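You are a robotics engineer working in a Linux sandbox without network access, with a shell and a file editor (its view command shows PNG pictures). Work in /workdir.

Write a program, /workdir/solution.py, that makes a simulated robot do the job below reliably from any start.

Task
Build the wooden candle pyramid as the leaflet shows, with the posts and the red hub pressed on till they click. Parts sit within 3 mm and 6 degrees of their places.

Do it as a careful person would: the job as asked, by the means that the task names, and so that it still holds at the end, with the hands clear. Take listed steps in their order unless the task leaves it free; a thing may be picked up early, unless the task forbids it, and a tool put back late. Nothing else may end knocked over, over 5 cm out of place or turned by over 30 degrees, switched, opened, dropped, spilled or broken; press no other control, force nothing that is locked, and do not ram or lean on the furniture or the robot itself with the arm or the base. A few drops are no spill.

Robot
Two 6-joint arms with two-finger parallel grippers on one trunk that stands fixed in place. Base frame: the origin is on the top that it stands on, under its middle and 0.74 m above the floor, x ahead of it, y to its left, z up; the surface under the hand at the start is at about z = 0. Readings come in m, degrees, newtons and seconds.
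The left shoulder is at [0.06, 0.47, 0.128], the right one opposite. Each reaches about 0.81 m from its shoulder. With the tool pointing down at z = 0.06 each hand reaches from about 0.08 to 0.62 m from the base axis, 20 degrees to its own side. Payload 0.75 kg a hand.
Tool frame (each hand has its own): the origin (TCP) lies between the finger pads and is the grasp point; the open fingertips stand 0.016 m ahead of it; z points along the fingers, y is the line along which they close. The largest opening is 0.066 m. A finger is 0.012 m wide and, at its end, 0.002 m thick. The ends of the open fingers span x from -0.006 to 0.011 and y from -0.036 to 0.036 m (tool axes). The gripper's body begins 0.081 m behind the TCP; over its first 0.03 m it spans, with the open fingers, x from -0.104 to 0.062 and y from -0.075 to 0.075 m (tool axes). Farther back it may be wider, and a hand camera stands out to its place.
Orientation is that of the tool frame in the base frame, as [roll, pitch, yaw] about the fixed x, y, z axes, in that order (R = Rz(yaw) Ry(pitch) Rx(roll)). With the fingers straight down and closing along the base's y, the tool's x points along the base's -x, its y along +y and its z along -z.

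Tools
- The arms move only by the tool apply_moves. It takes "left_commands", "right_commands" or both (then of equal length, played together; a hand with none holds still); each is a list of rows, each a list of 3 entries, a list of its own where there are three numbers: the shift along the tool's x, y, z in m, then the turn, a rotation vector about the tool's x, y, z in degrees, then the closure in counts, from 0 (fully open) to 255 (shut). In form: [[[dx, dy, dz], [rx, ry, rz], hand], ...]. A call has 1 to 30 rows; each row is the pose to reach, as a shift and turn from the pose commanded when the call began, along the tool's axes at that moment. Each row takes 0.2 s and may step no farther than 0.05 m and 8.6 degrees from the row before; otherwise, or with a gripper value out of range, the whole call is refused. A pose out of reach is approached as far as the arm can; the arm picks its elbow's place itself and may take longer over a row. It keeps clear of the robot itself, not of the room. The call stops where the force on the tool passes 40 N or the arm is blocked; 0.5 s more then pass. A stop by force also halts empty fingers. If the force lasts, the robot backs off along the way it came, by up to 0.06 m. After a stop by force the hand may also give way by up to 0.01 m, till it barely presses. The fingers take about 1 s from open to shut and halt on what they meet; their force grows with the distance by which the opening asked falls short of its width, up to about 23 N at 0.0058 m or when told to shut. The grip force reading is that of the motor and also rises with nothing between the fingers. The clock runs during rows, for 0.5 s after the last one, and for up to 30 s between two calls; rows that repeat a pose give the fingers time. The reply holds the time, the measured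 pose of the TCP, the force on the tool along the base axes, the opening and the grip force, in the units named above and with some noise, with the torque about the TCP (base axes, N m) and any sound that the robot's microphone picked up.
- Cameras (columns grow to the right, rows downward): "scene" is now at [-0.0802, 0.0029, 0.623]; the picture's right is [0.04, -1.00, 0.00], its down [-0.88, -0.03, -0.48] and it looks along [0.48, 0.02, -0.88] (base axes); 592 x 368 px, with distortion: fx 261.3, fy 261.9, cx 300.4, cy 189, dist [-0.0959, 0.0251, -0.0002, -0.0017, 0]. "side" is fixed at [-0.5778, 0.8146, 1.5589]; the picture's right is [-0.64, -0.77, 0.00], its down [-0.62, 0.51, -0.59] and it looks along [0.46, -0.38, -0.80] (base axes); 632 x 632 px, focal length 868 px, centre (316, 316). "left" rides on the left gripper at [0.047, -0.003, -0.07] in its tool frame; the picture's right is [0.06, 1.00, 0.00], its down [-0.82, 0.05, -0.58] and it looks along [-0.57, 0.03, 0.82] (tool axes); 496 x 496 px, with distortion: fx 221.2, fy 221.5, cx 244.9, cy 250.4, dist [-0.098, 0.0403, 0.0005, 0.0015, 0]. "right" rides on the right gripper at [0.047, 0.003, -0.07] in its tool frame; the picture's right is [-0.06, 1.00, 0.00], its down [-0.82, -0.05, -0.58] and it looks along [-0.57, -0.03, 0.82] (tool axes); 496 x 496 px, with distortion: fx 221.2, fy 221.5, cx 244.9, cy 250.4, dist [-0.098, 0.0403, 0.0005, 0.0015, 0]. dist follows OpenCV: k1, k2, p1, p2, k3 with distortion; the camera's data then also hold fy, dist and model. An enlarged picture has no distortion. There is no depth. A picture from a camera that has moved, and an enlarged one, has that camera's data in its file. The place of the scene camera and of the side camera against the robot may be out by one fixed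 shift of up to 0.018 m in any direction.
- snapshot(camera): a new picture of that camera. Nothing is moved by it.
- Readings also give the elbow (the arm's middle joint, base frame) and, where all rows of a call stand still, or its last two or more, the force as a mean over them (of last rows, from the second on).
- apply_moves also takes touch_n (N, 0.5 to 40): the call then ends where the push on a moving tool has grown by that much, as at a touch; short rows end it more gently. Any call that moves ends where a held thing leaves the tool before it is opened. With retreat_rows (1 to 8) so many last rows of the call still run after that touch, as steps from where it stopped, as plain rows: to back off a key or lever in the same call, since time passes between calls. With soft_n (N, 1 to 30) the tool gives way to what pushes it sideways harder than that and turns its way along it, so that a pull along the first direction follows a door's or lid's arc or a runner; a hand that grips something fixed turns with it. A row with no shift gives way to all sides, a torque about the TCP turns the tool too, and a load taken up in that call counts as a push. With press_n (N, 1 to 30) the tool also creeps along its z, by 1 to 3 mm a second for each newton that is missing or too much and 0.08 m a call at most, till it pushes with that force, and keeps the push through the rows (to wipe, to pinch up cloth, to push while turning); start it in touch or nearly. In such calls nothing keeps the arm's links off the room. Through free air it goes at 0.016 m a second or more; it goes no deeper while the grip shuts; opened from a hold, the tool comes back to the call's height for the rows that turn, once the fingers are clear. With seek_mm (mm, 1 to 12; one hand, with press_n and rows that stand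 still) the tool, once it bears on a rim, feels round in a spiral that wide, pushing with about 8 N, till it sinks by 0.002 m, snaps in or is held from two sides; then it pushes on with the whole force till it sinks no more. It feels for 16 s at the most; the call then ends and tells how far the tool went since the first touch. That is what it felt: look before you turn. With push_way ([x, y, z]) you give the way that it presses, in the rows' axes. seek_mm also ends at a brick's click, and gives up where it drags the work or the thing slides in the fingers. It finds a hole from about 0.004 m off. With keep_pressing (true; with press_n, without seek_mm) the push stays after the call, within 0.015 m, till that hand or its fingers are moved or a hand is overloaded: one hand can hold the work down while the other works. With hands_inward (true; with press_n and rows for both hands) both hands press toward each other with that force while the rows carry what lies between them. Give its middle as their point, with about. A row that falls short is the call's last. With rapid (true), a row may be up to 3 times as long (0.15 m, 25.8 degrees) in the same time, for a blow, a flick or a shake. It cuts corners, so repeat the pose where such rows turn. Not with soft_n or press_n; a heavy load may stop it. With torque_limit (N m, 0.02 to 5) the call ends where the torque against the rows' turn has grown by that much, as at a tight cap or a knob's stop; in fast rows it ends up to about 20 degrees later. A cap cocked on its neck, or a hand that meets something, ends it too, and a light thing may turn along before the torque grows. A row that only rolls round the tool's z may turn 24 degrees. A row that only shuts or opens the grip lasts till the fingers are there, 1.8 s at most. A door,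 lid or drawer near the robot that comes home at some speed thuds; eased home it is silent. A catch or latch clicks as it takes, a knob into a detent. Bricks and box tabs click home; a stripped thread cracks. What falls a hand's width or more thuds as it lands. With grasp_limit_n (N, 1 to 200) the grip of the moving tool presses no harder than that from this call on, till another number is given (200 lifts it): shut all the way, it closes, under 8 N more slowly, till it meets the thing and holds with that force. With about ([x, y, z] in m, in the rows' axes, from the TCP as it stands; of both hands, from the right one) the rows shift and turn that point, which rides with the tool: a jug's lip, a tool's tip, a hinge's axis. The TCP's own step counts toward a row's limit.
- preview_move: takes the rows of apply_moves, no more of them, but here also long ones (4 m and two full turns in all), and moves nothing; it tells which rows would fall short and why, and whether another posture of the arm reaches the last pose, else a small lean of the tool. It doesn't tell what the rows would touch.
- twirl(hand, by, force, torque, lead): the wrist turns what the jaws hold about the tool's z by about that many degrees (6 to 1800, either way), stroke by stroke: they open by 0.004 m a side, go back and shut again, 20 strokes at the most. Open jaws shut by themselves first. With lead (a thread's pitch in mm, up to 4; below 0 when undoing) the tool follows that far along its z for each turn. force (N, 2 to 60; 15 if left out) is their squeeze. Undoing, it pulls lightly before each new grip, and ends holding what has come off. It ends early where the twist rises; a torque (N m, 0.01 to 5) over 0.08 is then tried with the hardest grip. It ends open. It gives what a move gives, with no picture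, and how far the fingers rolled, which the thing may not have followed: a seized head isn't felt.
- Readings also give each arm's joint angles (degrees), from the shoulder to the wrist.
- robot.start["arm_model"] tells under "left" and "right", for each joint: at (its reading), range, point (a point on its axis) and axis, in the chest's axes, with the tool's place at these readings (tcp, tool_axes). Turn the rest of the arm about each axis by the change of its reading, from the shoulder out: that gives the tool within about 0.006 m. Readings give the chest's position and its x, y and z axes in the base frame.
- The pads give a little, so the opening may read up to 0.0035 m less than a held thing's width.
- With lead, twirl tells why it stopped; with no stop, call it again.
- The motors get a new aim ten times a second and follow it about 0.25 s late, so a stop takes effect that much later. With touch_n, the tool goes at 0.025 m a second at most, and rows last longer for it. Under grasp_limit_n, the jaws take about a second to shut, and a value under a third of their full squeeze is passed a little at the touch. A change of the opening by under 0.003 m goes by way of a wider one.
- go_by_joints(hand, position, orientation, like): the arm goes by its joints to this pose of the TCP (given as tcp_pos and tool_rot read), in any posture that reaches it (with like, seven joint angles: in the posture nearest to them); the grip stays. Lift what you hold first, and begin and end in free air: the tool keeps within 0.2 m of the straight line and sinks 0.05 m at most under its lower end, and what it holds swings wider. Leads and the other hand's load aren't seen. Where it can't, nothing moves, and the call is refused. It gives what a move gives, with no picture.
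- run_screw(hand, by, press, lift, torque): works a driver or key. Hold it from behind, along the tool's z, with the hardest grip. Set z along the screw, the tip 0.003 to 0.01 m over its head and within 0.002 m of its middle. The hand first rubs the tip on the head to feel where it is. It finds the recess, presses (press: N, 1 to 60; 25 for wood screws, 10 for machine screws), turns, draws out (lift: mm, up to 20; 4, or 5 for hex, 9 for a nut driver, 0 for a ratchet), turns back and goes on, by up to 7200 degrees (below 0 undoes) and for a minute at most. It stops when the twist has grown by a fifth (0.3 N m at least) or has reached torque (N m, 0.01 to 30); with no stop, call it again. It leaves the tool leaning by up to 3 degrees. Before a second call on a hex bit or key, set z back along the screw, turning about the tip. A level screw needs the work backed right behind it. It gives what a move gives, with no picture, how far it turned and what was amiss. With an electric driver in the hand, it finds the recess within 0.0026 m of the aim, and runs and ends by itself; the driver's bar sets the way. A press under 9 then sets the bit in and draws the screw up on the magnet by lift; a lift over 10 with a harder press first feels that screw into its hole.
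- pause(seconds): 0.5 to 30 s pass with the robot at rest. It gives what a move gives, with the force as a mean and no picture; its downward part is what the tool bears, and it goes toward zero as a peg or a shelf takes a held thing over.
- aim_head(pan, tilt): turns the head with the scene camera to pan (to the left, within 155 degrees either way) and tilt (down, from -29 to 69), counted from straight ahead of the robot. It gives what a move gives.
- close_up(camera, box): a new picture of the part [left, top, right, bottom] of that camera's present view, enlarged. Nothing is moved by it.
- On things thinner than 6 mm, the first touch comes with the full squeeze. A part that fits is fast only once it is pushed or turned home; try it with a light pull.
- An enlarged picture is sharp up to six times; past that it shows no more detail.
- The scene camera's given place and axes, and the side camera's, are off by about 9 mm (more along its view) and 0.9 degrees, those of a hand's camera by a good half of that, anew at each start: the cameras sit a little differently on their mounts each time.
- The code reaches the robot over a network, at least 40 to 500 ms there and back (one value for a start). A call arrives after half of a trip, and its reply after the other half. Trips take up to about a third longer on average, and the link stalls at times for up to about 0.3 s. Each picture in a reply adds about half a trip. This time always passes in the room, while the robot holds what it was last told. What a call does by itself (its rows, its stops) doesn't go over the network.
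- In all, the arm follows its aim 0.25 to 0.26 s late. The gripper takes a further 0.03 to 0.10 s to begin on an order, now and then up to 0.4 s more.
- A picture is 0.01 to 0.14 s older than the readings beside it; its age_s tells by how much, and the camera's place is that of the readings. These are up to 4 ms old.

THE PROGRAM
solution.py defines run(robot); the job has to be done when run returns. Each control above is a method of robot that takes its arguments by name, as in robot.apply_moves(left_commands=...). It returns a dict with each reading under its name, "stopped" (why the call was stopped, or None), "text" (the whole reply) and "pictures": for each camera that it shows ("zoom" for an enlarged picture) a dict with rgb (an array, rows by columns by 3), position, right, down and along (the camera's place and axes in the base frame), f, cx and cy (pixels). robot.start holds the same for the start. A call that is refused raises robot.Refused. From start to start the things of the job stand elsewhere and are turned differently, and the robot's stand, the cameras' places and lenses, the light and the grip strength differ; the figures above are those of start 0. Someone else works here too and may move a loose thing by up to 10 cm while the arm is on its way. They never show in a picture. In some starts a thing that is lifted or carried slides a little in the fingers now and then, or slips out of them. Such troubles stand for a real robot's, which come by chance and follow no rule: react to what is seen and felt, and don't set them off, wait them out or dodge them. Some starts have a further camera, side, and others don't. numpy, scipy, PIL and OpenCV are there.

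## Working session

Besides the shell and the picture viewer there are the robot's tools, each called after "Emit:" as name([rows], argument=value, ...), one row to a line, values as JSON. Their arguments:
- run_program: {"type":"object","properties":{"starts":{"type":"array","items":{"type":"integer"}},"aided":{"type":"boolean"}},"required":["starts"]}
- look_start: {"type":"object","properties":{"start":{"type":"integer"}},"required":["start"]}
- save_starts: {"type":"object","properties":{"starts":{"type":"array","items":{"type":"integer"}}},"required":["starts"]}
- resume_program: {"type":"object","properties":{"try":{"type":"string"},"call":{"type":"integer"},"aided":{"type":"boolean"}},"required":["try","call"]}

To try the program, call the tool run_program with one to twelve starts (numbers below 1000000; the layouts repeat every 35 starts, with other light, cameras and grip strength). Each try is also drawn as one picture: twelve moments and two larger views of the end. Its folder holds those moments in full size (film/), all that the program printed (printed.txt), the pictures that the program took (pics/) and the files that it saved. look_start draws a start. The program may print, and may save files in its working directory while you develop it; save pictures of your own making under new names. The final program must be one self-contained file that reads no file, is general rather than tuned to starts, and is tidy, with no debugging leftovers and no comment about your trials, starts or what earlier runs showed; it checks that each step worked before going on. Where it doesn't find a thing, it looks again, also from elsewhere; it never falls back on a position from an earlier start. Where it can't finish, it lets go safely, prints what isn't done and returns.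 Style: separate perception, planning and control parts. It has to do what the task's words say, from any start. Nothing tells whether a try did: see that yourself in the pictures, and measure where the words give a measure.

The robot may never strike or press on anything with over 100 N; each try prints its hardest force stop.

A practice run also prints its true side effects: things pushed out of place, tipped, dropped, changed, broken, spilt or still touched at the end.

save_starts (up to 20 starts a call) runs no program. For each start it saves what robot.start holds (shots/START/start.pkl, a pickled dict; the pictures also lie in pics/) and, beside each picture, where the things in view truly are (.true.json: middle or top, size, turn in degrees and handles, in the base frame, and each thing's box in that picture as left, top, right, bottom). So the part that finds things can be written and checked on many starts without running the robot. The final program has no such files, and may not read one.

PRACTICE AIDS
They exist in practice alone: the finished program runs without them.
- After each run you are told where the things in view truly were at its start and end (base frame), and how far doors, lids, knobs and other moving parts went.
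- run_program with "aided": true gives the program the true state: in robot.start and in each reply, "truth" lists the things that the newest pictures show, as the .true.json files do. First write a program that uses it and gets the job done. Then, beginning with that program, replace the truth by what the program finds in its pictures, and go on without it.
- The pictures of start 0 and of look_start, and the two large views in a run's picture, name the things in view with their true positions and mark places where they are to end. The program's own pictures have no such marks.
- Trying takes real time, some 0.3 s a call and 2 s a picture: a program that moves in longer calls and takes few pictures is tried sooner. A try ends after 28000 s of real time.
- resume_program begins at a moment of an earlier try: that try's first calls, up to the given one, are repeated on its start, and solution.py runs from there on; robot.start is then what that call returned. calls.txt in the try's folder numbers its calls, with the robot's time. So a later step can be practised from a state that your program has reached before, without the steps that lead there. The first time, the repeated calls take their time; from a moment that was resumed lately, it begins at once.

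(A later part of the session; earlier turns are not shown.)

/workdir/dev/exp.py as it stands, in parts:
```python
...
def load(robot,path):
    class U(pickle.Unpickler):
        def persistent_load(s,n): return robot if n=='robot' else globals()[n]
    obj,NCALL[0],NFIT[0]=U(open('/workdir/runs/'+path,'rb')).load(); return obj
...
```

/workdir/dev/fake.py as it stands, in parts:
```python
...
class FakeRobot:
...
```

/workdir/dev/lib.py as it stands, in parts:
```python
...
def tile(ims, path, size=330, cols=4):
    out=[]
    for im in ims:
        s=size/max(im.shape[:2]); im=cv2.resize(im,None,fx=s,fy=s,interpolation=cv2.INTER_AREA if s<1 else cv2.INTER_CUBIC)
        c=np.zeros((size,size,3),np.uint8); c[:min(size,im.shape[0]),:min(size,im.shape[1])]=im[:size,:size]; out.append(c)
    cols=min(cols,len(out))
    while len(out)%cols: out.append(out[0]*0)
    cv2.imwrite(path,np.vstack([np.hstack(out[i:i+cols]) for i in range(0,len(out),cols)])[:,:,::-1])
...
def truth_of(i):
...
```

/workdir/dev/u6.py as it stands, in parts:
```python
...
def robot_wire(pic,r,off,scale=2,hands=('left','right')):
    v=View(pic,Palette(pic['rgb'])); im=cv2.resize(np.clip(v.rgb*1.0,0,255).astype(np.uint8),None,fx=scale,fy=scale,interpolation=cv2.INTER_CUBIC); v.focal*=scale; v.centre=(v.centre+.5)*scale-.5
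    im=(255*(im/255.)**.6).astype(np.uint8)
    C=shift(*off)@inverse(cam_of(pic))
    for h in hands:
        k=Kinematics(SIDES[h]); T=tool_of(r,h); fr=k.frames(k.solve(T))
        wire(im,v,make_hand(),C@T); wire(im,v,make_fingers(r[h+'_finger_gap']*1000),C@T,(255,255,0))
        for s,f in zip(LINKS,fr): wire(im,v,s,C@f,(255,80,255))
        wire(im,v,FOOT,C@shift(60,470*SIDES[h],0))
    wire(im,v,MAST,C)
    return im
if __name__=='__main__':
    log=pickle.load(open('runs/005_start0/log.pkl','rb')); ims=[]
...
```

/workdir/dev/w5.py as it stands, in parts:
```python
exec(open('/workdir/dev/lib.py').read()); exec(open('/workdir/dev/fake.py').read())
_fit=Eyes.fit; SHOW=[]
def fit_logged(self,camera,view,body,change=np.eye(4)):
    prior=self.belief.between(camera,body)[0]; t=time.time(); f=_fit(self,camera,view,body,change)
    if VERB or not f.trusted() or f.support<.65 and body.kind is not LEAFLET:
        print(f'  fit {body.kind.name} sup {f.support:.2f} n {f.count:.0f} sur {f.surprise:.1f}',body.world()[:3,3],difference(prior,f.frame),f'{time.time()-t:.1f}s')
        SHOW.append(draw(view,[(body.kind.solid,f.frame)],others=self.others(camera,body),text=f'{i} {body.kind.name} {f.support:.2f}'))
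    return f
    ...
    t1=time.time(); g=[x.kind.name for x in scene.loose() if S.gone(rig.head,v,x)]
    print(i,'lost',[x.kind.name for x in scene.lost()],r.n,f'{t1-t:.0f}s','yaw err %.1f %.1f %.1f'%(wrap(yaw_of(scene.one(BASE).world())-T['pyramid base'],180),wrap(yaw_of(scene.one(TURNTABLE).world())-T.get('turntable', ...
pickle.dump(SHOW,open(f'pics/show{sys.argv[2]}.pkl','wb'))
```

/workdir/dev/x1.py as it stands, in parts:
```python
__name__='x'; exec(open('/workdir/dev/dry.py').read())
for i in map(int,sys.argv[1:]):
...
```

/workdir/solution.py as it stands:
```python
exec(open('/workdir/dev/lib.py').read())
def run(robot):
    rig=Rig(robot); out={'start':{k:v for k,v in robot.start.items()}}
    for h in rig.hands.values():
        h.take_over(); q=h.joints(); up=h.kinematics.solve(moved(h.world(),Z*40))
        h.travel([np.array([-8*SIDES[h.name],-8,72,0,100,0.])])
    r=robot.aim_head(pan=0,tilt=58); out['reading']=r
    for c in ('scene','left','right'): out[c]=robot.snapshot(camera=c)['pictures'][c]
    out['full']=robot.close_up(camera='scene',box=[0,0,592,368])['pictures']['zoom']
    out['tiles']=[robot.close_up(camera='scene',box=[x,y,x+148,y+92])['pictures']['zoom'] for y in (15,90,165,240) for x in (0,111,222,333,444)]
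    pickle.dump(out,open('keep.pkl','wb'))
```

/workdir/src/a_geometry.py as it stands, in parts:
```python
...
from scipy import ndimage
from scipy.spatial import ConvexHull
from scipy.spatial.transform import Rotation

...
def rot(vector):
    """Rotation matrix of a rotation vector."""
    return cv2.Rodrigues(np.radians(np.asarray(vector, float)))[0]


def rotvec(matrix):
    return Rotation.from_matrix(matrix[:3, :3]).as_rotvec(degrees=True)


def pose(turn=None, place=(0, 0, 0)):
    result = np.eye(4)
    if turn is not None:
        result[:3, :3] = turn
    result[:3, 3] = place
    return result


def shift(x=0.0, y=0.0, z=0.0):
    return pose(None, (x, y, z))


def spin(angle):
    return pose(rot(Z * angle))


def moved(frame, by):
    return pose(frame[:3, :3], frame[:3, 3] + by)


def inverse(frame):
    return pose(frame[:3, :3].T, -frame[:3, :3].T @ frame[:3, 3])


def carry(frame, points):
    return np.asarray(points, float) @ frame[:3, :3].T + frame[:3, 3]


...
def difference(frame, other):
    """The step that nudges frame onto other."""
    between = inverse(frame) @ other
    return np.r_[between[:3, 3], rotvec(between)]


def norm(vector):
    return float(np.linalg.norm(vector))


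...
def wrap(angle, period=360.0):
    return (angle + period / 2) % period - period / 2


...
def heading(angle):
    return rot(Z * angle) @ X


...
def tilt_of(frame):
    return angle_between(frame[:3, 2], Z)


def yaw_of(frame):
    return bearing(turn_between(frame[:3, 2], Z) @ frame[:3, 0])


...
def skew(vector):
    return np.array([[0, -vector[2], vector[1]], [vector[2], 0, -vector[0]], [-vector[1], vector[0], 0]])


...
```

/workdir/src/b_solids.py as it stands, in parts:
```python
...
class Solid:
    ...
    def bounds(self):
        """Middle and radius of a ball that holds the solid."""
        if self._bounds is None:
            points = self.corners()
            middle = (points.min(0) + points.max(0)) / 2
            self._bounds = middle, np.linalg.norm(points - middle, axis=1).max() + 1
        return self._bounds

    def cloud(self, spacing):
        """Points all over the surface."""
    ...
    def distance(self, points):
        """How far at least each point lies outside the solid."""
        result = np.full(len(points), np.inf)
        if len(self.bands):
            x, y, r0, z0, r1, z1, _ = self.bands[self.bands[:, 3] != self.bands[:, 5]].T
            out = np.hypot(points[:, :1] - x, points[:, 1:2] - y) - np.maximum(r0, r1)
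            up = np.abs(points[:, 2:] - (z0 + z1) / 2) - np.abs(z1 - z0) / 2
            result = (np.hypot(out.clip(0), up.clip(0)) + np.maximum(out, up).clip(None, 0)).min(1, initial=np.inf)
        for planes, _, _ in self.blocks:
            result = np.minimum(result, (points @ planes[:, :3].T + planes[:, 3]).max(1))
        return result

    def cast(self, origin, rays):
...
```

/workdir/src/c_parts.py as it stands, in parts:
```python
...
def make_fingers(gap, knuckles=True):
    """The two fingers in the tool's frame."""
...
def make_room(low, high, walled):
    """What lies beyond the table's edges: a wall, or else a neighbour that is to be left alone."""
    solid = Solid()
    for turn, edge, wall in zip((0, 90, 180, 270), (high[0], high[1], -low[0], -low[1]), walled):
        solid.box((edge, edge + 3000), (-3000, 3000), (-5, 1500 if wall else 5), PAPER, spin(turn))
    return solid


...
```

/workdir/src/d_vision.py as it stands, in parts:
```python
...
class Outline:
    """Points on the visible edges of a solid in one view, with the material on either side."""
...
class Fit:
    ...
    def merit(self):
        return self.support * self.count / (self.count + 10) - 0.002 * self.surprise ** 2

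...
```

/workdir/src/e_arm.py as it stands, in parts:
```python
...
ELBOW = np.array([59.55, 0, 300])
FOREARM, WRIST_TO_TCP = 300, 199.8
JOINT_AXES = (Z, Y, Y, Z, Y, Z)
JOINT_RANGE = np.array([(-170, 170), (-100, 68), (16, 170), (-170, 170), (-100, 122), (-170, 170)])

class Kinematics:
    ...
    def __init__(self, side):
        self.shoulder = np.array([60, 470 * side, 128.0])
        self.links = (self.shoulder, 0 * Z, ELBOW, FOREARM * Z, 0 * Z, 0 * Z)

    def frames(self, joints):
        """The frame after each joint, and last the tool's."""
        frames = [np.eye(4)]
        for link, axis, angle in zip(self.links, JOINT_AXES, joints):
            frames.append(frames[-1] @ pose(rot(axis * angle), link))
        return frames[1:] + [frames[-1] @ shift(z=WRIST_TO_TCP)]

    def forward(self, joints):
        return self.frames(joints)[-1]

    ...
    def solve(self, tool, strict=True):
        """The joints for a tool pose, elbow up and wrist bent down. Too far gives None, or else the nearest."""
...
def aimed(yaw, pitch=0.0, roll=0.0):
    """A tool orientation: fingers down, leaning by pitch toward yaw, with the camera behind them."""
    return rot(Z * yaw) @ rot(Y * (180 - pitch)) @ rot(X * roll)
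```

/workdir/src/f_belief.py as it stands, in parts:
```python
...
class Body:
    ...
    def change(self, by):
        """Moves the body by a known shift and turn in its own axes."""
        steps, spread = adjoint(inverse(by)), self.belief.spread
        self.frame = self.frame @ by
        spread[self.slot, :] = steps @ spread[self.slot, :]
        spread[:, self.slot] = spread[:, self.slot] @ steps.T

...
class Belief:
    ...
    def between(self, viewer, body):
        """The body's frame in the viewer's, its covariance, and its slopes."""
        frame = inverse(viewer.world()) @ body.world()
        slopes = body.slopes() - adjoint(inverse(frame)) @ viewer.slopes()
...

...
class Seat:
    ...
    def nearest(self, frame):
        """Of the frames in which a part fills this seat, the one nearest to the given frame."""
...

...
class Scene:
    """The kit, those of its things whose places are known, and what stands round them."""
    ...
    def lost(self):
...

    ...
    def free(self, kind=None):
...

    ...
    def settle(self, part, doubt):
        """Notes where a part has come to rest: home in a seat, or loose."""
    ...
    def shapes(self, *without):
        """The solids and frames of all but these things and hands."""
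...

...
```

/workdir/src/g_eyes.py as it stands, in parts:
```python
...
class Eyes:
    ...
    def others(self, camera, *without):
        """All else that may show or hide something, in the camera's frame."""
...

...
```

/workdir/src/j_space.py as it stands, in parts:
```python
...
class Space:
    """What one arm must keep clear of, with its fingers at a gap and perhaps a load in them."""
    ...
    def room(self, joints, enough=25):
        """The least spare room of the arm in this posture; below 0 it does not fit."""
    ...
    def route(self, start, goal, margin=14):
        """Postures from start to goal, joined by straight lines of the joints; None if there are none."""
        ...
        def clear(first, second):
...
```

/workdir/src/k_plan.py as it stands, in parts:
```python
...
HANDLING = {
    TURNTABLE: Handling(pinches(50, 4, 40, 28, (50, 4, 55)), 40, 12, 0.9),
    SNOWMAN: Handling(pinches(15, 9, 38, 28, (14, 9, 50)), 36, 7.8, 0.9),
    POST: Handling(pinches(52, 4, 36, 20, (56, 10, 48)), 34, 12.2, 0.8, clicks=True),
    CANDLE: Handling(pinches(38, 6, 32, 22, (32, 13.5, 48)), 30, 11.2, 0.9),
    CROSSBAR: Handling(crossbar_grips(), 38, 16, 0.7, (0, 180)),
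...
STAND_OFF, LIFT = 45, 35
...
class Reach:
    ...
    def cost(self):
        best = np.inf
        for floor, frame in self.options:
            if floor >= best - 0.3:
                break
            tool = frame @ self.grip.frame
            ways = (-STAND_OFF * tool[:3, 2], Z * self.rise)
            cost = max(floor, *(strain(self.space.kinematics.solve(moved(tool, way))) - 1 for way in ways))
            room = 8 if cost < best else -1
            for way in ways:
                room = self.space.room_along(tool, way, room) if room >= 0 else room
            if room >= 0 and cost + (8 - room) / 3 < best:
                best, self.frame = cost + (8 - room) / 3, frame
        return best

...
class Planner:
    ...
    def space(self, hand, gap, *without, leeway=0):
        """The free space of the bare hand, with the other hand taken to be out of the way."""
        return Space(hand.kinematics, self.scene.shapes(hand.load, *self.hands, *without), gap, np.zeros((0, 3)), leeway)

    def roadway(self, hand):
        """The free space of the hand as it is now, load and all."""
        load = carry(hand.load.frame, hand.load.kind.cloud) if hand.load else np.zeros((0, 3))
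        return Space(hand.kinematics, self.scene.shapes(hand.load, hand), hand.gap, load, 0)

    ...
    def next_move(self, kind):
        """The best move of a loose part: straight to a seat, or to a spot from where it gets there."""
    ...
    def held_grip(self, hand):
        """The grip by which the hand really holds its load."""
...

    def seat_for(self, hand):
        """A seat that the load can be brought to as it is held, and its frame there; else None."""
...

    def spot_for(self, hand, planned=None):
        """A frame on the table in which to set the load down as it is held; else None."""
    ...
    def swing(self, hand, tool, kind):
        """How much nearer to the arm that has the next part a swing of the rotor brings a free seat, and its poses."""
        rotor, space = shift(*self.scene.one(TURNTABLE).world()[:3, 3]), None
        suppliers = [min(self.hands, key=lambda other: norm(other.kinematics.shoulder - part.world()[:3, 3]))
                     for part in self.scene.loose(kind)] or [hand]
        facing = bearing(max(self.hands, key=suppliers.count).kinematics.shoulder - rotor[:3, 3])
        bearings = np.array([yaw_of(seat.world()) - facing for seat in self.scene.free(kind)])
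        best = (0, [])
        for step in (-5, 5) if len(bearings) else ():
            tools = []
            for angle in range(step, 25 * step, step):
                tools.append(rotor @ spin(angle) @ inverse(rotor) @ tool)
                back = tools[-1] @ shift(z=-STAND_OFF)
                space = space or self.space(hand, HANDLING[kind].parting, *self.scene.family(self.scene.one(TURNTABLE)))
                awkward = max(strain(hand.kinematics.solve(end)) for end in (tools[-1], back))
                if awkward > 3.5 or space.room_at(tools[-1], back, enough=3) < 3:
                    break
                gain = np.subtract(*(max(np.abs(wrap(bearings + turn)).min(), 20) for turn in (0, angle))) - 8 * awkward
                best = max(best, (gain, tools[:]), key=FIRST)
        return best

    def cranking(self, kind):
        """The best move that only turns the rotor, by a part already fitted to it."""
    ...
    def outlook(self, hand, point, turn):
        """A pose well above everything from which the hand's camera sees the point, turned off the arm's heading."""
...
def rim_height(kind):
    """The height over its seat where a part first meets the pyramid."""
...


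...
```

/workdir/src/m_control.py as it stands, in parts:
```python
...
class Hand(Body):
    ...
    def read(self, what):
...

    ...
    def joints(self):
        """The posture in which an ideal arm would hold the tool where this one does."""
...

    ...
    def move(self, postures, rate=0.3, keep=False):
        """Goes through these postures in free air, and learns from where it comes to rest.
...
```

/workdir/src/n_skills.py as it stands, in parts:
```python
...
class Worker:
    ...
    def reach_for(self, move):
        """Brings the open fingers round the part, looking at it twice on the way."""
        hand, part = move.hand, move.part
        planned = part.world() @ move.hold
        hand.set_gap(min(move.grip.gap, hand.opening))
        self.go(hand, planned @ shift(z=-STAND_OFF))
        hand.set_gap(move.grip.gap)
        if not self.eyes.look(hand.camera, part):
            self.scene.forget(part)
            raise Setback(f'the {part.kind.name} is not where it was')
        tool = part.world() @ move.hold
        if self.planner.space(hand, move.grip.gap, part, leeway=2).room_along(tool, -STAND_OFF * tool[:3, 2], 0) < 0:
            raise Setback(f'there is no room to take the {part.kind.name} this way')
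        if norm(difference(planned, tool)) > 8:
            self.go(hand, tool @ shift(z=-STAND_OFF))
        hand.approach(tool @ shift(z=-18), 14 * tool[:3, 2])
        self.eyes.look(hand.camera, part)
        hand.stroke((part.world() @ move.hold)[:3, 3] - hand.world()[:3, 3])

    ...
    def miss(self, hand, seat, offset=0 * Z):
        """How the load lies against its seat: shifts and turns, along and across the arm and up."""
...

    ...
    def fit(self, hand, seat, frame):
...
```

```bash
cd /workdir; python - <<'E'
def sub(path, old, new, count=1):
    s=open(path).read(); assert s.count(old)>=1, (path, old); open(path,'w').write(s.replace(old,new,count))
sub('src/k_plan.py',"for turn in (0, angle))) - 8 * awkward","for turn in (0, angle - 1.5 * step))) - 8 * awkward")
E
cat > dev/trace.py <<'E'


# ---------------------------------------------------------------- development tracing (not in the final file)
import os, time, traceback, pickle
np.set_printoptions(precision=2, suppress=True, linewidth=220)
LOG = open('log.txt', 'w'); T00 = time.time(); ST = dict(call=0, fit=0, t=0.0, truth=[]); CPU = collections.Counter()
def log(*a): print(f'[{ST["call"]}|{ST["t"]:.0f}]', *a, file=LOG, flush=True)
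def patch(cls, name):
    def deco(f):
        old = getattr(cls, name)
        def new(self, *a, **k): return f(old, self, *a, **k)
        setattr(cls, name, new)
    return deco
def timed(cls, name):
    @patch(cls, name)
    def _(old, self, *a, **k):
        t = time.process_time()
        try: return old(self, *a, **k)
        finally: CPU[name] += time.process_time() - t
def pz(f): return f'{f[:3,3].round(1)} yaw {yaw_of(f):.0f} tilt {tilt_of(f):.1f}'
@patch(Rig, 'call')
def _(old, self, name, **k):
    r = old(self, name, **k); ST['call'] += 1; ST['t'] = r.get('time', ST['t'])
    if r.get('truth'): ST['truth'] = r['truth']
    extra = [l for l in r['text'].split('\n') if l and not l.startswith(('left', 'right', 'time', 'chest', 'head'))]
    if extra and name != 'close_up': log('  TEXT', extra, r.get('stopped'))
    return r
FITS = []
@patch(Eyes, 'fit')
def _(old, self, camera, view, body, change=np.eye(4)):
    prior = self.belief.between(camera, body)[0]; f = old(self, camera, view, body, change); FITS.append((f, difference(prior, f.frame))); return f
@patch(Eyes, 'measure')
def _(old, self, camera, view, body, *a):
    FITS.clear(); ok = old(self, camera, view, body, *a); ST['fit'] += 1
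    f, d = max(FITS, key=lambda e: e[0].merit())
    log(f'  fit {ST["fit"]} {camera.name} {body.kind.name} {"ok" if ok else "FAIL"} sup', '/'.join(f'{e[0].support:.2f}' for e in FITS), f'n {f.count:.0f} sur {f.surprise:.1f}', d)
    os.makedirs('fits', exist_ok=True); im = view.rgb.copy()
    for p in Outline(view, body.kind.solid, f.frame, self.others(camera, body), count=400).pixels:
        cv2.circle(im, tuple(np.round(p * 16).astype(int)), 10, (0, 255, 255), -1, cv2.LINE_AA, 4)
    cv2.putText(im, f'{body.kind.name} {f.support:.2f}', (4, 44), 0, 0.6, (255, 255, 0), 2)
    cv2.imwrite(f'fits/{ST["fit"]:03d}.jpg', im[:, :, ::-1], [1, 85])
    return ok
@patch(Eyes, 'measure_turning')
def _(old, self, camera, view, body):
    y = yaw_of(body.world()); ok = old(self, camera, view, body); log(f'  turned {body.kind.name} by {wrap(yaw_of(body.world()) - y):.1f}'); return ok
@patch(Eyes, 'find_mount')
def _(old, self, hand):
    ok = old(self, hand); log('mount', hand.name, ok, difference(np.eye(4), hand.camera.frame)); return ok
def state(hand): return f'F {hand.read("ft_force")} gap {hand.gap} q {hand.arm.joints.round(0)}'
@patch(Worker, 'travel')
def _(old, self, hand, joints, *a):
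    sp = self.planner.roadway(hand); log(f'travel {hand.name} to', hand.kinematics.forward(joints)[:3, 3].round(), joints.round(), f'room {sp.room(hand.joints()):.1f} {sp.room(joints):.1f}')
    return old(self, hand, joints, *a)
@patch(Worker, 'pick')
def _(old, self, move):
    g = move.grip; log(f'===== PICK {move.part.kind.name} {move.hand.name} cost {move.cost:.1f} grip {HANDLING[move.part.kind].grips.index(g)} spare {g.spare} at', pz(move.part.world()), 'spot' if move.spot is not None else '')
    old(self, move); log('  in hand', difference(move.hold, inverse(move.part.frame)), state(move.hand))
@patch(Worker, 'reach_for')
def _(old, self, move):
    old(self, move); log('  grasp miss', difference(move.part.world() @ move.hold, move.hand.world()), state(move.hand))
@patch(Worker, 'crank')
def _(old, self, move): log('===== CRANK', move.hand.name); old(self, move)
@patch(Worker, 'fit')
def _(old, self, hand, seat, frame): log('----- FIT', seat.kind.name, hand.name, pz(frame)); old(self, hand, seat, frame)
@patch(Worker, 'set_down')
def _(old, self, hand, frame): log('----- SET DOWN', hand.load.kind.name, pz(frame)); old(self, hand, frame)
@patch(Worker, 'line_up')
def _(old, self, hand, seat, offset, run_up):
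    n = ST['call']; ST['seat'] = seat; old(self, hand, seat, offset, run_up); log(f'  lined up in {ST["call"] - n - 1}', self.miss(hand, seat, offset))
@patch(Hand, 'stroke')
def _(old, self, way, *a):
    old(self, way, *a)
    if self.load: log(f'  stroke {way[2]:.1f}', JOB.worker.miss(self, ST['seat']) if ST.get('seat') and ST['seat'].kind is self.load.kind else '', state(self))
@patch(Worker, 'withdraw')
def _(old, self, hand, part, cranking):
    ST['seat'] = None; old(self, hand, part, cranking); seat = [s for s in self.scene.seats if s.part is part]
    log('  LEFT', part.kind.name, 'seated ' + str(difference(seat[0].nearest(part.world()), part.world())) if seat else 'loose ' + pz(part.world()))
    near = [t for t in ST['truth'] if part.kind.name in t['name']]
    if near:
        t = min(near, key=lambda t: norm(np.array(t['centre']) * 1000 - carry(part.world(), part.kind.solid.bounds()[0]))); log('  TRUTH', np.array(t['centre']) * 1000, t['yaw'], t['tilt'], 'believed', pz(part.world()))
@patch(Planner, 'swing')
def _(old, self, *a):
    r = old(self, *a); log(f'  swing gain {r[0]:.0f} by {5 * len(r[1])}'); return r
@patch(Scene, 'forget')
def _(old, self, thing): log('  FORGET', thing.kind.name, pz(thing.world())); old(self, thing)
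@patch(Survey, 'confirm')
def _(old, self, camera, thing, frame):
    ok = old(self, camera, thing, frame)
    if ok: log('  FOUND', thing.kind.name, pz(thing.world()))
    return ok
@patch(Setback, '__init__')
def _(old, self, *a): log('!!!!! SETBACK', *a); old(self, *a)
@patch(Job, 'prepare')
def _(old, self):
    old(self); log('prepared; lost', [t.kind.name for t in self.scene.lost()], 'offsets', *(h.arm.offsets for h in self.hands), 'table', self.scene.table)
    for t in ST['truth']:
        if 'base' in t['name']: log('  base error', self.scene.one(BASE).world()[:2, 3] - np.array(t['centre'][:2]) * 1000)
for c, n in ((Planner, 'next_move'), (Planner, 'spot_for'), (Planner, 'seat_for'), (Space, 'route'), (Eyes, 'measure'), (Eyes, 'measure_turning'), (Survey, 'search')): timed(c, n)
def run(robot):
    global JOB
    try:
        JOB = Job(robot); JOB.run()
    except Exception:
        log('CRASH', traceback.format_exc()); raise
    finally:
        log('END free', [s.kind.name for s in JOB.scene.free()], 'real', round(time.time() - T00), 'cpu', round(time.process_time()), {k: round(v) for k, v in CPU.items()})
E
cat > build.sh <<'E'
#!/bin/bash
# build.sh [dev] : concatenates src/*.py (and the tracing, for dev) into solution.py
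cd /workdir; cat src/*.py > solution.py
[ "$1" = dev ] && cat dev/trace.py >> solution.py
python -m py_compile solution.py && wc -l solution.py; rm -rf __pycache__
E
chmod +x build.sh; ./build.sh dev; python -m pyflakes solution.py 2>&1 | head
cat > dev/dry.py <<'E'
exec(open('/workdir/dev/lib.py').read()); exec(open('/workdir/dev/fake.py').read())
def world(i):
    r=FakeRobot(i); rig=Rig(r); scene=Scene(rig); F=pickle.load(open(f'/workdir/data/found{i}.pkl','rb'))
    b=[t for t in truth_of(i) if t['name']=='pyramid base'][0]; d=(np.array(b['centre'])*1000-[f for n,f in F if n=='base'][0][:3,3])*(1,1,0)
    for n,f in F[:-1]:
        t=[t for t in scene.lost() if t.kind.name==n][0]; t.put(None,moved(f,d),np.zeros(6)); scene.found.add(t)
    low,high=F[-1][1]; scene.table=(low+d,high+d); scene.room=[(make_room(low+d,high+d,(1,0,0,1)),np.eye(4))]
    return rig,scene
def goto(P,h,T,out,margin=14):
    q=T if T.shape==(6,) else h.kinematics.solve(T,False); t=time.time(); w=P.roadway(h).route(h.joints(),q,margin); RT[0]+=time.time()-t
    if w is None: out.append('**NOROUTE**')
    h.arm.joints=q
def gap(rig,h,g): rig.reading[h.name+'_finger_gap']=g/1000
RT=[0]
if __name__=='__main__':
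  for i in map(int,sys.argv[1:]):
    rig,scene=world(i); P=Planner(scene); out=[]; t0=time.time(); RT[0]=0
    for h in rig.hands.values():
        h.arm.joints=h.parking
    for h in rig.hands.values():
        for turn in (45,0,-45):
            T=P.outlook(h,scene.one(BASE).world()[:3,3],turn)
            goto(P,h,T,out,25) if T is not None else out.append('**NOLOOK**')
        goto(P,h,h.parking,out)
    n=0
    while scene.free() and n<40:
        n+=1; kind=scene.free()[0].kind; m=P.next_move(kind) or P.cranking(kind)
        if m is None: out.append(f'**{kind.name} NONE**'); break
        h=m.hand
        for o in rig.hands.values():
            if o is not h and o.arm.joints is not o.parking: goto(P,o,o.parking,out)
        gap(rig,h,min(h.gap,m.grip.gap)); T=m.part.world()@m.hold; goto(P,h,T@shift(z=-45),out); tag='@'; seat=None
        if m.part.parent is None:
            h.arm.joints=h.kinematics.solve(moved(T,Z*35)); h.load=m.part.put(h,inverse(m.hold),np.zeros(6)); gap(rig,h,{VANE:8,SNOWMAN:21.5,CROSSBAR:21.5}.get(kind,13))
            place=P.seat_for(h); tag=''
            if place: seat,F=place; seat.clicked=True; rise=rim_height(kind)+27
            else: F=P.spot_for(h,m.spot); rise=35; tag='>'
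            goto(P,h,moved(F,Z*rise)@m.hold,out); T=F@m.hold; g=P.held_grip(h).gap
            m.part.put(None,F,np.zeros(6)); seat=scene.settle(m.part,np.zeros(6)); h.load=None; gap(rig,h,g)
        if tag=='@' or seat and kind is VANE:
            tools=P.swing(h,T,kind)[1]
            if tools: a=rotvec(tools[-1]@inverse(T))[2]; scene.one(TURNTABLE).change(spin(a-np.sign(a)*8)); T=tools[-1]; tag+=f'~{a:.0f}'
        h.arm.joints=h.kinematics.solve(T@shift(z=-45))
        out.append(f'{kind.name[:3]}{h.name[0].upper()}{m.cost:.0f}{tag}')
    print(i,' '.join(out),f'| {time.time()-t0:.0f}s routes {RT[0]:.0f}s',flush=True)
E
export OMP_NUM_THREADS=1; timeout 500 python dev/dry.py 0 1 2 3  > /tmp/d1.txt 2>&1 & timeout 500 python dev/dry.py 10 11 12 13 > /tmp/d2.txt 2>&1; wait; cat /tmp/d1.txt /tmp/d2.txt
```

```text
2225 solution.py
python3.13: No module named pyflakes
0 turR1 snoR5 snoR6 snoR8 posL0 posR0 canR0 canR8> canL1 croL6 hubR1 vanL5 vanL6~-65 vanL7~-70 vanL8~-70 vanL15> vanR5~-20 vanL15> vanL5 | 115s routes 75s
1 turR1 snoR6 snoR6 snoR21> snoR4 **NOROUTE** posR2 posR2 canR1 canR3 croR4 hubR1 vanL14> vanR5 vanL15> vanR5 vanL15> vanR5 vanR16> vanR6~115 vanL16> vanR6 vanL16> vanR6 | 147s routes 76s
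2 turR1 snoL5 snoR5 snoR6 posR1 posR6 canR1 canR1 croL7 hubR1 vanR5 vanL5~35 vanL14> vanR5 vanL16> vanL5~65 vanL16> vanL6~70 vanL19> vanL5 | 145s routes 85s
10 turR2 snoL4 snoR7 **NOROUTE** snoR9 **NOROUTE** posR2 posR4 canR1 canR10> canL1 croL4 hubR1 vanL5~-60 vanL6~-70 vanL6~-70 vanL6~-65 vanL6~-70 **NOROUTE** **NOROUTE** vanL22 | 90s routes 65s
11 turR2 snoL3 snoR5 snoL6 **NOROUTE** posR1 posR5 canR2 canR5 croR3 hubR0 vanL6~-20 **NOROUTE** vanL7~-70 vanL14> vanR5 vanL15> vanL5~-65 vanL18> vanL5~-90 vanL21> vanL6 | 124s routes 72s
12 turR1 snoR4 snoR9 snoR9 posR1 posR1 canL0 canR2 croL4 hubR0 vanL5~-50 vanL6~-70 vanL6~-65 vanL6~-70 vanL7~-70 vanL15> vanL5 | 103s routes 72s
13 turR1 snoR5 snoR6 snoR6 posR1 posR2 canL0 canR3 croL12 hubR0 vanL14> vanR4~20 vanL7 vanL15> vanR5~-50 vanL18> vanR5 **vane NONE** | 111s routes 70s
```

```bash
cd /workdir; export OMP_NUM_THREADS=1; cat > dev/x3.py <<'E'
import sys; A=sys.argv[1:]; __name__='x'
exec(open('/workdir/dev/dry.py').read())
def worst(sp,q,scene,h):
    fr=sp.kinematics.frames(q); parts=[('tool',carry(fr[-1],sp.tool_points))]+[(f'link{i+1}',carry(f,c)) for i,(f,c) in enumerate(zip(fr[1:],LINK_CLOUDS[1:]))]
    names={id(k.solid):k.name for k in KINDS}; names[id(STAND)]='stand'
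    return min((round(s.distance(carry(inw,p)).min(),1),n,names.get(id(s),'other'),p[s.distance(carry(inw,p)).argmin()].round()) for s,inw,_ in sp.shapes for n,p in parts)
_r=Space.route
def route(self,start,goal,margin=14):
    t=time.time(); w=_r(self,start,goal,margin)
    if w is None or time.time()-t>4: print('route',w and len(w),f'{time.time()-t:.1f}s',start.round(),goal.round(),round(self.room(start),1),round(self.room(goal),1),worst(self,start,0,0),worst(self,goal,0,0))
    return w
Space.route=route
src=open('/workdir/dev/dry.py').read(); exec(src[src.index("if __name__"):].replace("__name__=='__main__'","1"))
E
timeout 500 python dev/x3.py 10 > /tmp/d1.txt 2>&1 & timeout 500 python dev/x3.py 11 > /tmp/d2.txt 2>&1; wait; cat /tmp/d1.txt /tmp/d2.txt
cat > dev/x4.py <<'E'
__name__='x'
exec(open('/workdir/dev/dry.py').read())
import cProfile,pstats
rig,scene=world(0); P=Planner(scene); h=rig.hands['right']; sp=P.roadway(h); q=h.kinematics.solve(pose(aimed(40,20),(300,-200,100)))
print(len(sp.tool_points),len(sp.margins),len(sp.shapes))
pr=cProfile.Profile(); pr.enable()
for i in range(200): sp.room(q,14)
pr.disable(); pstats.Stats(pr).sort_stats('tottime').print_stats(8)
E
python dev/x4.py | head -24
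```

```text
route 3 4.3s [-53.  48.  53.  -4.  50.   9.] [ -81.   35.   71.   29.   82. -109.] 25 14.5 (np.float64(35.6), 'tool', 'leaflet', array([457., -35.,  61.])) (np.float64(15.5), 'tool', 'turntable', array([243.,  15.,  76.]))
route None 2.8s [ 52.  40.  61.  30.  80. -96.] [  45.  -13.  144.   22.   72. -146.] 15.9 6.6 (np.float64(16.9), 'tool', 'snowman', array([314.,  31.,  76.])) (np.float64(13.2), 'tool', 'post', array([ 176., -362.,  119.]))
route None 2.7s [ 84.  46.  50. -30.  86.  95.] [ 55. -15. 134.  23.  54. -78.] 15.9 8.8 (np.float64(16.9), 'tool', 'snowman', array([226.,  48.,  76.])) (np.float64(10.1), 'tool', 'post', array([ 146., -214.,   88.]))
route 3 4.0s [-72.  48.  46.  -1.  66.   3.] [-61.   3. 114.   4.  43. -10.] 25 25 (np.float64(45.1), 'tool', 'candle', array([257., -92.,  98.])) (np.float64(27.0), 'tool', 'base', array([263., 111.,  56.]))
route 2 4.1s [-59.  17.  67.  -8.  91.  56.] [-27.  -7. 141.  32.  72. -79.] 25 25 (np.float64(27.1), 'tool', 'vane', array([282.,  61., 224.])) (np.float64(30.7), 'tool', 'vane', array([257., 481.,  44.]))
route 3 4.0s [-22.  -9. 144.  35.  69. -76.] [-68.  13.  72.   4.  85. -21.] 21.8 12.5 (np.float64(22.8), 'tool', 'stand', array([170., 470.,  36.])) (np.float64(13.5), 'tool', 'hub', array([243.,  44., 203.]))
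route None 1.7s [-59.  17.  66.  -8.  92.  57.] [-68.   1. 127.  43.  48. -96.] 25 12.9 (np.float64(27.1), 'tool', 'vane', array([283.,  60., 224.])) (np.float64(19.9), 'tool', 'vane', array([242., 122., 179.]))
route None 1.9s [-63.   3. 125.  44.  45. -93.] [-72.   0.  94.  13.  59. -28.] 2.2 12.5 (np.float64(9.2), 'tool', 'vane', array([264., 117., 179.])) (np.float64(13.5), 'tool', 'hub', array([244.,  44., 203.]))
10 turR2 snoL4 snoR7 **NOROUTE** snoR9 **NOROUTE** posR2 posR4 canR1 canR10> canL1 croL4 hubR1 vanL5~-60 vanL6~-70 vanL6~-70 vanL6~-65 vanL6~-70 **NOROUTE** **NOROUTE** vanL22 | 107s routes 77s
route 2 4.5s [-83.  52.  49.  22.  44. -34.] [-41.  21.  99. -48.  49.  90.] 25 14.7 (np.float64(63.5), 'link1', 'stand', array([ 35., 414., 142.])) (np.float64(15.7), 'tool', 'turntable', array([341.,  51.,  65.]))
route None 1.3s [  8.  -8.  72.  -0. 100.   0.] [ 46.  -2. 119.  -3.  54.  17.] 24.7 7.5 (np.float64(36.7), 'link1', 'other', array([   2., -529.,  444.])) (np.float64(8.5), 'tool', 'post', array([ 307., -209.,   85.]))
route None 1.9s [-52.  26.  52.  -8.  96.  54.] [ -40.   39.   71.    8.  108. -106.] 25 21.3 (np.float64(29.8), 'tool', 'hub', array([332.,  57., 223.])) (np.float64(20.0), 'tool', 'vane', array([363., 181., 183.]))
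route 3 4.3s [-20.  28.  82.  -3.  72.  52.] [-82.   1. 123.  -2.  56.   8.] 25 25 (np.float64(41.5), 'tool', 'vane', array([519., 223.,  35.])) (np.float64(65.3), 'tool', 'stand', array([ 77.,  62., 160.]))
11 turR2 snoL3 snoR5 snoL6 **NOROUTE** posR1 posR5 canR2 canR5 croR3 hubR0 vanL6~-20 **NOROUTE** vanL7~-70 vanL14> vanR5 vanL15> vanL5~-65 vanL18> vanL5~-90 vanL21> vanL6 | 141s routes 82s
1408 1884 28
         136001 function calls in 1.118 seconds

   Ordered by: internal time
   List reduced from 52 to 8 due to restriction <8>

   ncalls  tottime  percall  cumtime  percall filename:lineno(function)
      600    0.295    0.000    0.593    0.001 /workdir/src/b_solids.py:72(distance)
     3200    0.276    0.000    0.276    0.000 {method 'reduce' of 'numpy.ufunc' objects}
      200    0.225    0.001    1.118    0.006 /workdir/src/j_space.py:30(room)
     1200    0.071    0.000    0.071    0.000 {Rodrigues}
     2200    0.056    0.000    0.058    0.000 /workdir/src/a_geometry.py:54(carry)
      200    0.021    0.000    0.124    0.001 /workdir/src/e_arm.py:21(frames)
```

```bash
cd /workdir; export OMP_NUM_THREADS=1; cat > src/j_space.py <<'E'


# ======================================================================================
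# Planning: free space, and routes through it
# ======================================================================================

TOOL = 6


def bunches(link, points, margins, size=16):
    """Splits a link's points into equal groups of neighbours. A row is: x, y, z, the room to keep, the link."""
    groups, done = [np.c_[points, np.broadcast_to(margins, len(points)), np.full(len(points), link)]], []
    while groups:
        group = groups.pop()
        if len(group) <= size:
            done.append(np.resize(group, (size, 5)))
        else:
            group = group[np.argsort(group[:, np.ptp(group[:, :3], axis=0).argmax()])]
            groups += np.split(group, [size * -(-len(group) // (2 * size))])
    return np.array(done)


@functools.lru_cache(32)
def arm_bunches(gap):
    tips, whole = make_fingers(gap, False).cloud(4), make_fingers(gap).cloud(9)
    hand = np.vstack([tips, whole[whole[:, 2] < -30.5], PALM.cloud(10)])
    links = [solid.cloud(22) for solid in LINKS]
    links[1] = links[1][links[1][:, 2] > 45]
    return np.vstack([bunches(TOOL, hand, np.interp(hand[:, 2], (-90, -30, 10), (7, 4, 1))),
                      *(bunches(link, links[link], 12) for link in range(1, len(links)))])


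class Space:
    """What one arm must keep clear of, with its fingers at a gap and perhaps a load in them."""

    def __init__(self, kinematics, shapes, gap, load=None, leeway=0):
        self.kinematics = kinematics
        rows = arm_bunches(round(gap)) if load is None else np.vstack([arm_bunches(round(gap)), bunches(TOOL, load, 1)])
        self.points, self.margins, self.links = rows[..., :3], rows[..., 3] - leeway, rows[:, 0, 4].astype(int)
        self.middles = (self.points.min(1) + self.points.max(1)) / 2
        self.radii = (np.linalg.norm(self.points - self.middles[:, None], axis=2) + self.margins).max(1)
        self.shapes = [(solid, inverse(frame)) for solid, frame in shapes]
        self.balls = np.array([(*carry(frame, solid.bounds()[0]), solid.bounds()[1]) for solid, frame in shapes])

    def rooms(self, postures, enough):
        """The least spare room of the arm in each posture; below 0 it does not fit."""
        frames = np.stack(self.kinematics.frames(postures), 1)
        places = frames[:, self.links, :3]
        middles = (places[..., :3] @ self.middles[..., None])[..., 0] + places[..., 3]
        least = np.where(((postures < JOINT_RANGE[:, 0]) | (postures > JOINT_RANGE[:, 1])).any(1), -np.inf, enough)

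        def narrow(distance, posture, bunch):
            close = distance(middles[posture, bunch, None], posture)[:, 0] - self.radii[bunch] < least[posture]
            posture, bunch = posture[close], bunch[close]
            if len(posture):
                place = places[posture, bunch]
                points = self.points[bunch] @ place[..., :3].transpose(0, 2, 1) + place[:, None, :, 3]
                np.minimum.at(least, posture, (distance(points, posture) - self.margins[bunch]).min(1))

        narrow(lambda points, _: points[..., 2], *np.nonzero(middles[..., 2] - self.radii < enough))
        apart = cdist(middles.reshape(-1, 3), self.balls[:, :3]).reshape(*middles.shape[:2], -1)
        near = apart - self.balls[:, 3] - self.radii[:, None] < enough
        for index in np.flatnonzero(near.any((0, 1))):
            solid, inward = self.shapes[index]
            narrow(lambda points, _: solid.distance(carry(inward, points)), *np.nonzero(near[..., index]))
        for link, solid in enumerate(LINKS[:3]):
            own = frames[:, link]
            narrow(lambda points, posture: solid.distance((points - own[posture, None, :3, 3]) @ own[posture, :3, :3]),
                   *np.nonzero(np.tile(self.links == TOOL, (len(postures), 1))))
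        return least

    def room(self, joints, enough=25.0):
        return float(self.rooms(np.array([joints]), enough)[0])

    def room_at(self, *tools, enough=25.0):
        """The least room at these tool poses."""
        postures = [self.kinematics.solve(tool) for tool in tools]
        return -np.inf if any(joints is None for joints in postures) else self.rooms(np.array(postures), enough).min()

    def room_along(self, tool, *ways, enough=25.0):
        """The least room at this pose and on straight ways from it."""
        room = self.room_at(tool, enough=enough)
        tools = [moved(tool, way * share) for way in ways for share in np.linspace(0, 1, int(norm(way) / 12) + 2)[1:]]
        return room if room < 0 else self.room_at(*tools, enough=room)

    def route(self, start, goal, margin):
        """Postures from start to goal, joined by straight lines of the joints; None if there are none."""
        ends = np.array([start, goal])
        places, spare = self.kinematics.forward(ends)[:, :3, 3], self.rooms(ends, 8.0) - 1

        def clear(postures):
            need = (spare + 0.1 * cdist(self.kinematics.forward(postures)[:, :3, 3], places)).min(1).clip(None, margin)
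            return self.rooms(postures, need.max()) >= need

        def joins(first, second):
            postures = np.linspace(first, second, int(joint_travel(second - first) / 12) + 5)[1:-1]
            return clear(postures[::5]).all() and clear(postures).all()

        if joins(start, goal):
            return [goal]
        vias = np.array(self.detours(start, goal) + self.detours(goal, start))
        nodes = np.vstack([ends, vias[clear(vias)]])
        lengths, checked = cdist(nodes * JOINT_LEVERS, nodes * JOINT_LEVERS) + 120, set()
        lengths[0, 1] = lengths[1, 0] = 0
        for _ in range(600):
            following, path = dijkstra(lengths, indices=1, return_predecessors=True)[1], [0]
            while path[-1] > 1 or len(path) == 1:
                path.append(following[path[-1]])
            if path[-1] < 0:
                break
            for leg in sorted(set(zip(path, path[1:])) - checked):
                if not joins(*nodes[list(leg)]):
                    lengths[leg] = lengths[leg[::-1]] = 0
                    break
                checked.add(leg)
            else:
                return list(nodes[path[1:]])
        return None

    def detours(self, joints, other):
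        """Postures above and beside this one, and high ones on the way to the other."""
        tool = self.kinematics.forward(joints)
        ways = [Z * up + heading(joints[0] + turn) * aside for up, aside in ((10, 35), (60, 50), (130, 80))
                for turn in range(0, 360, 60)] + [Z * 40, Z * 90, Z * 160, -50 * tool[:3, 2], -110 * tool[:3, 2]]
        vias = [self.kinematics.solve(moved(tool, way)) for way in ways]
        for lean, bend in ((0, 70), (-12, 85), (10, 45), (-10, 55)):
            vias += [np.array([joints[0], lean, bend, 0, 70, twist]) for twist in (joints[5], other[5])]
        return [via for via in vias if via is not None]


def joint_travel(change):
    """Roughly how far the gripper's points move for this change of the joints."""
    return norm(change * JOINT_LEVERS)
E
python - <<'E'
def sub(path, old, new, count=1):
    s=open(path).read(); assert s.count(old)>=1, (path, old); open(path,'w').write(s.replace(old,new,count))
sub('src/a_geometry.py','from scipy.spatial import ConvexHull\n','from scipy.sparse.csgraph import dijkstra\nfrom scipy.spatial import ConvexHull\nfrom scipy.spatial.distance import cdist\n')
p='src/e_arm.py'
sub(p,'''        self.links = (self.shoulder, 0 * Z, ELBOW, FOREARM * Z, 0 * Z, 0 * Z)
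''','''        self.links = np.array([shift(*link) for link in (self.shoulder, 0 * Z, ELBOW, FOREARM * Z, 0 * Z, 0 * Z)])
        self.turns = np.array([np.pad(skew(axis), (0, 1)) for axis in JOINT_AXES])
''')
sub(p,'''        """The frame after each joint, and last the tool's."""
        frames = [np.eye(4)]
        for link, axis, angle in zip(self.links, JOINT_AXES, joints):
            frames.append(frames[-1] @ pose(rot(axis * angle), link))
        return frames[1:] + [frames[-1] @ shift(z=WRIST_TO_TCP)]
''','''        """The frame after each joint, and last the tool's; for one posture or an array of them."""
        angles = np.radians(joints)[..., None, None]
        steps = self.links + np.sin(angles) * self.turns + (1 - np.cos(angles)) * (self.turns @ self.turns)
        frames = list(itertools.accumulate(np.moveaxis(steps, -3, 0), np.matmul))
        return frames + [frames[-1] @ shift(z=WRIST_TO_TCP)]
''')
sub(p,"JOINT_RANGE =","JOINT_LEVERS = np.array([9, 9, 6, 3.5, 3.5, 2])\nJOINT_RANGE =")
p='src/b_solids.py'
sub(p,'''        result = np.full(len(points), np.inf)
        if len(self.bands):
            x, y, r0, z0, r1, z1, _ = self.bands[self.bands[:, 3] != self.bands[:, 5]].T
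            out = np.hypot(points[:, :1] - x, points[:, 1:2] - y) - np.maximum(r0, r1)
            up = np.abs(points[:, 2:] - (z0 + z1) / 2) - np.abs(z1 - z0) / 2
            result = (np.hypot(out.clip(0), up.clip(0)) + np.maximum(out, up).clip(None, 0)).min(1, initial=np.inf)
        for planes, _, _ in self.blocks:
            result = np.minimum(result, (points @ planes[:, :3].T + planes[:, 3]).max(1))
        return result
''','''        flat = points.reshape(-1, 3).T
        result = np.full(flat.shape[1], np.inf)
        if len(self.bands):
            x, y, r0, z0, r1, z1, _ = self.bands[self.bands[:, 3] != self.bands[:, 5]].T[..., None]
            out = np.sqrt((flat[0] - x) ** 2 + (flat[1] - y) ** 2) - np.maximum(r0, r1)
            up = np.abs(flat[2] - (z0 + z1) / 2) - np.abs(z1 - z0) / 2
            apart = np.sqrt(np.maximum(out, 0) ** 2 + np.maximum(up, 0) ** 2) + np.minimum(np.maximum(out, up), 0)
            result = apart.min(0, initial=np.inf)
        for planes, _, _ in self.blocks:
            result = np.minimum(result, (planes[:, :3] @ flat + planes[:, 3:]).max(0))
        return result.reshape(points.shape[:-1])
''')
p='src/k_plan.py'
sub(p,"gap, np.zeros((0, 3)), leeway)","gap, None, leeway)")
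sub(p,"if hand.load else np.zeros((0, 3))","if hand.load else None")
sub(p,"hand.gap, load, 0)","hand.gap, load)")
sub(p,'''            room = 8 if cost < best else -1
            for way in ways:
                room = self.space.room_along(tool, way, room) if room >= 0 else room
''','''            room = self.space.room_along(tool, *ways, enough=8.0) if cost < best else -1
''')
sub(p,"enough=3) < 3","enough=3.0) < 3")
sub('src/n_skills.py',"-STAND_OFF * tool[:3, 2], 0) < 0","-STAND_OFF * tool[:3, 2]) < 0")
E
cat > dev/x3.py <<'E'
import sys; A=sys.argv[1:]; __name__='x'
exec(open('/workdir/dev/dry.py').read())
_r=Space.route
def route(self,start,goal,margin=14):
    t=time.time(); w=_r(self,start,goal,margin)
    if w is None or time.time()-t>2: print('route',w and len(w),f'{time.time()-t:.1f}s',start.round(),goal.round(),round(self.room(start),1),round(self.room(goal),1))
    return w
Space.route=route
src=open('/workdir/dev/dry.py').read(); exec(src[src.index("if __name__"):].replace("__name__=='__main__'","1"))
E
timeout 500 python dev/x3.py 10 1 13 > /tmp/d1.txt 2>&1 & timeout 500 python dev/x3.py 11 0 2 > /tmp/d2.txt 2>&1; wait; cat /tmp/d1.txt /tmp/d2.txt
```

```text
route None 0.8s [ 52.  40.  61.  30.  80. -96.] [  45.  -13.  144.   22.   72. -146.] 15.9 6.6
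route None 1.1s [ 84.  46.  50. -30.  86.  95.] [ 55. -15. 134.  23.  54. -78.] 15.9 8.8
10 turR2 snoL4 snoR7 **NOROUTE** snoR9 **NOROUTE** posR2 posR4 canR1 canR10> canL1 croL4 hubR1 vanL5~-60 vanL6~-70 vanL6~-70 vanL6~-65 vanL6~-70 vanL22 | 22s routes 10s
route None 1.6s [ 72.   2. 121. -36.  46.  81.] [ 19. -12. 129.   5.  54. -29.] 15.9 7.5
route None 0.3s [ 69.   8. 102.  -5.  61.  26.] [ 22. -27. 142.   2.  55.  -9.] 6.5 6.6
route None 0.3s [51. 17. 90. -7. 66. 39.] [24. 24. 87.  3. 50. -8.] 5.5 19.5
1 turR1 snoR6 snoR6 snoR21> snoR4 **NOROUTE** posR2 **NOROUTE** posR2 **NOROUTE** canR1 canR3 croR4 hubR1 vanL14> vanR5 vanL15> vanR5 vanL15> vanR5 vanR16> vanR6~115 vanL16> vanR6 vanL16> vanR6 | 34s routes 7s
13 turR1 snoR5 snoR6 snoR6 posR1 posR2 canL0 canR3 croL12 hubR0 vanL14> vanR4~20 vanL7 vanL15> vanR5~-50 vanL18> vanR5 **vane NONE** | 20s routes 5s
route None 0.6s [  8.  -8.  72.  -0. 100.   0.] [ 46.  -2. 119.  -3.  54.  17.] 24.7 7.5
11 turR2 snoL3 snoR5 snoL6 **NOROUTE** posR1 posR5 canR2 canR5 croR3 hubR0 vanL6~-20 vanL7~-70 vanL14> vanR5 vanL15> vanL5~-65 vanL18> vanL5~-90 vanL21> vanL6 | 31s routes 10s
0 turR1 snoR5 snoR6 snoR8 posL0 posR0 canR0 canR8> canL1 croL6 hubR1 vanL5 vanL6~-65 vanL7~-70 vanL8~-70 vanL15> vanR5~-20 vanL15> vanL5 | 20s routes 6s
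2 turR1 snoL5 snoR5 snoR6 posR1 posR6 canR1 canR1 croL7 hubR1 vanR5 vanL5~35 vanL14> vanR5 vanL16> vanL5~65 vanL16> vanL6~70 vanL19> vanL5 | 25s routes 7s
```

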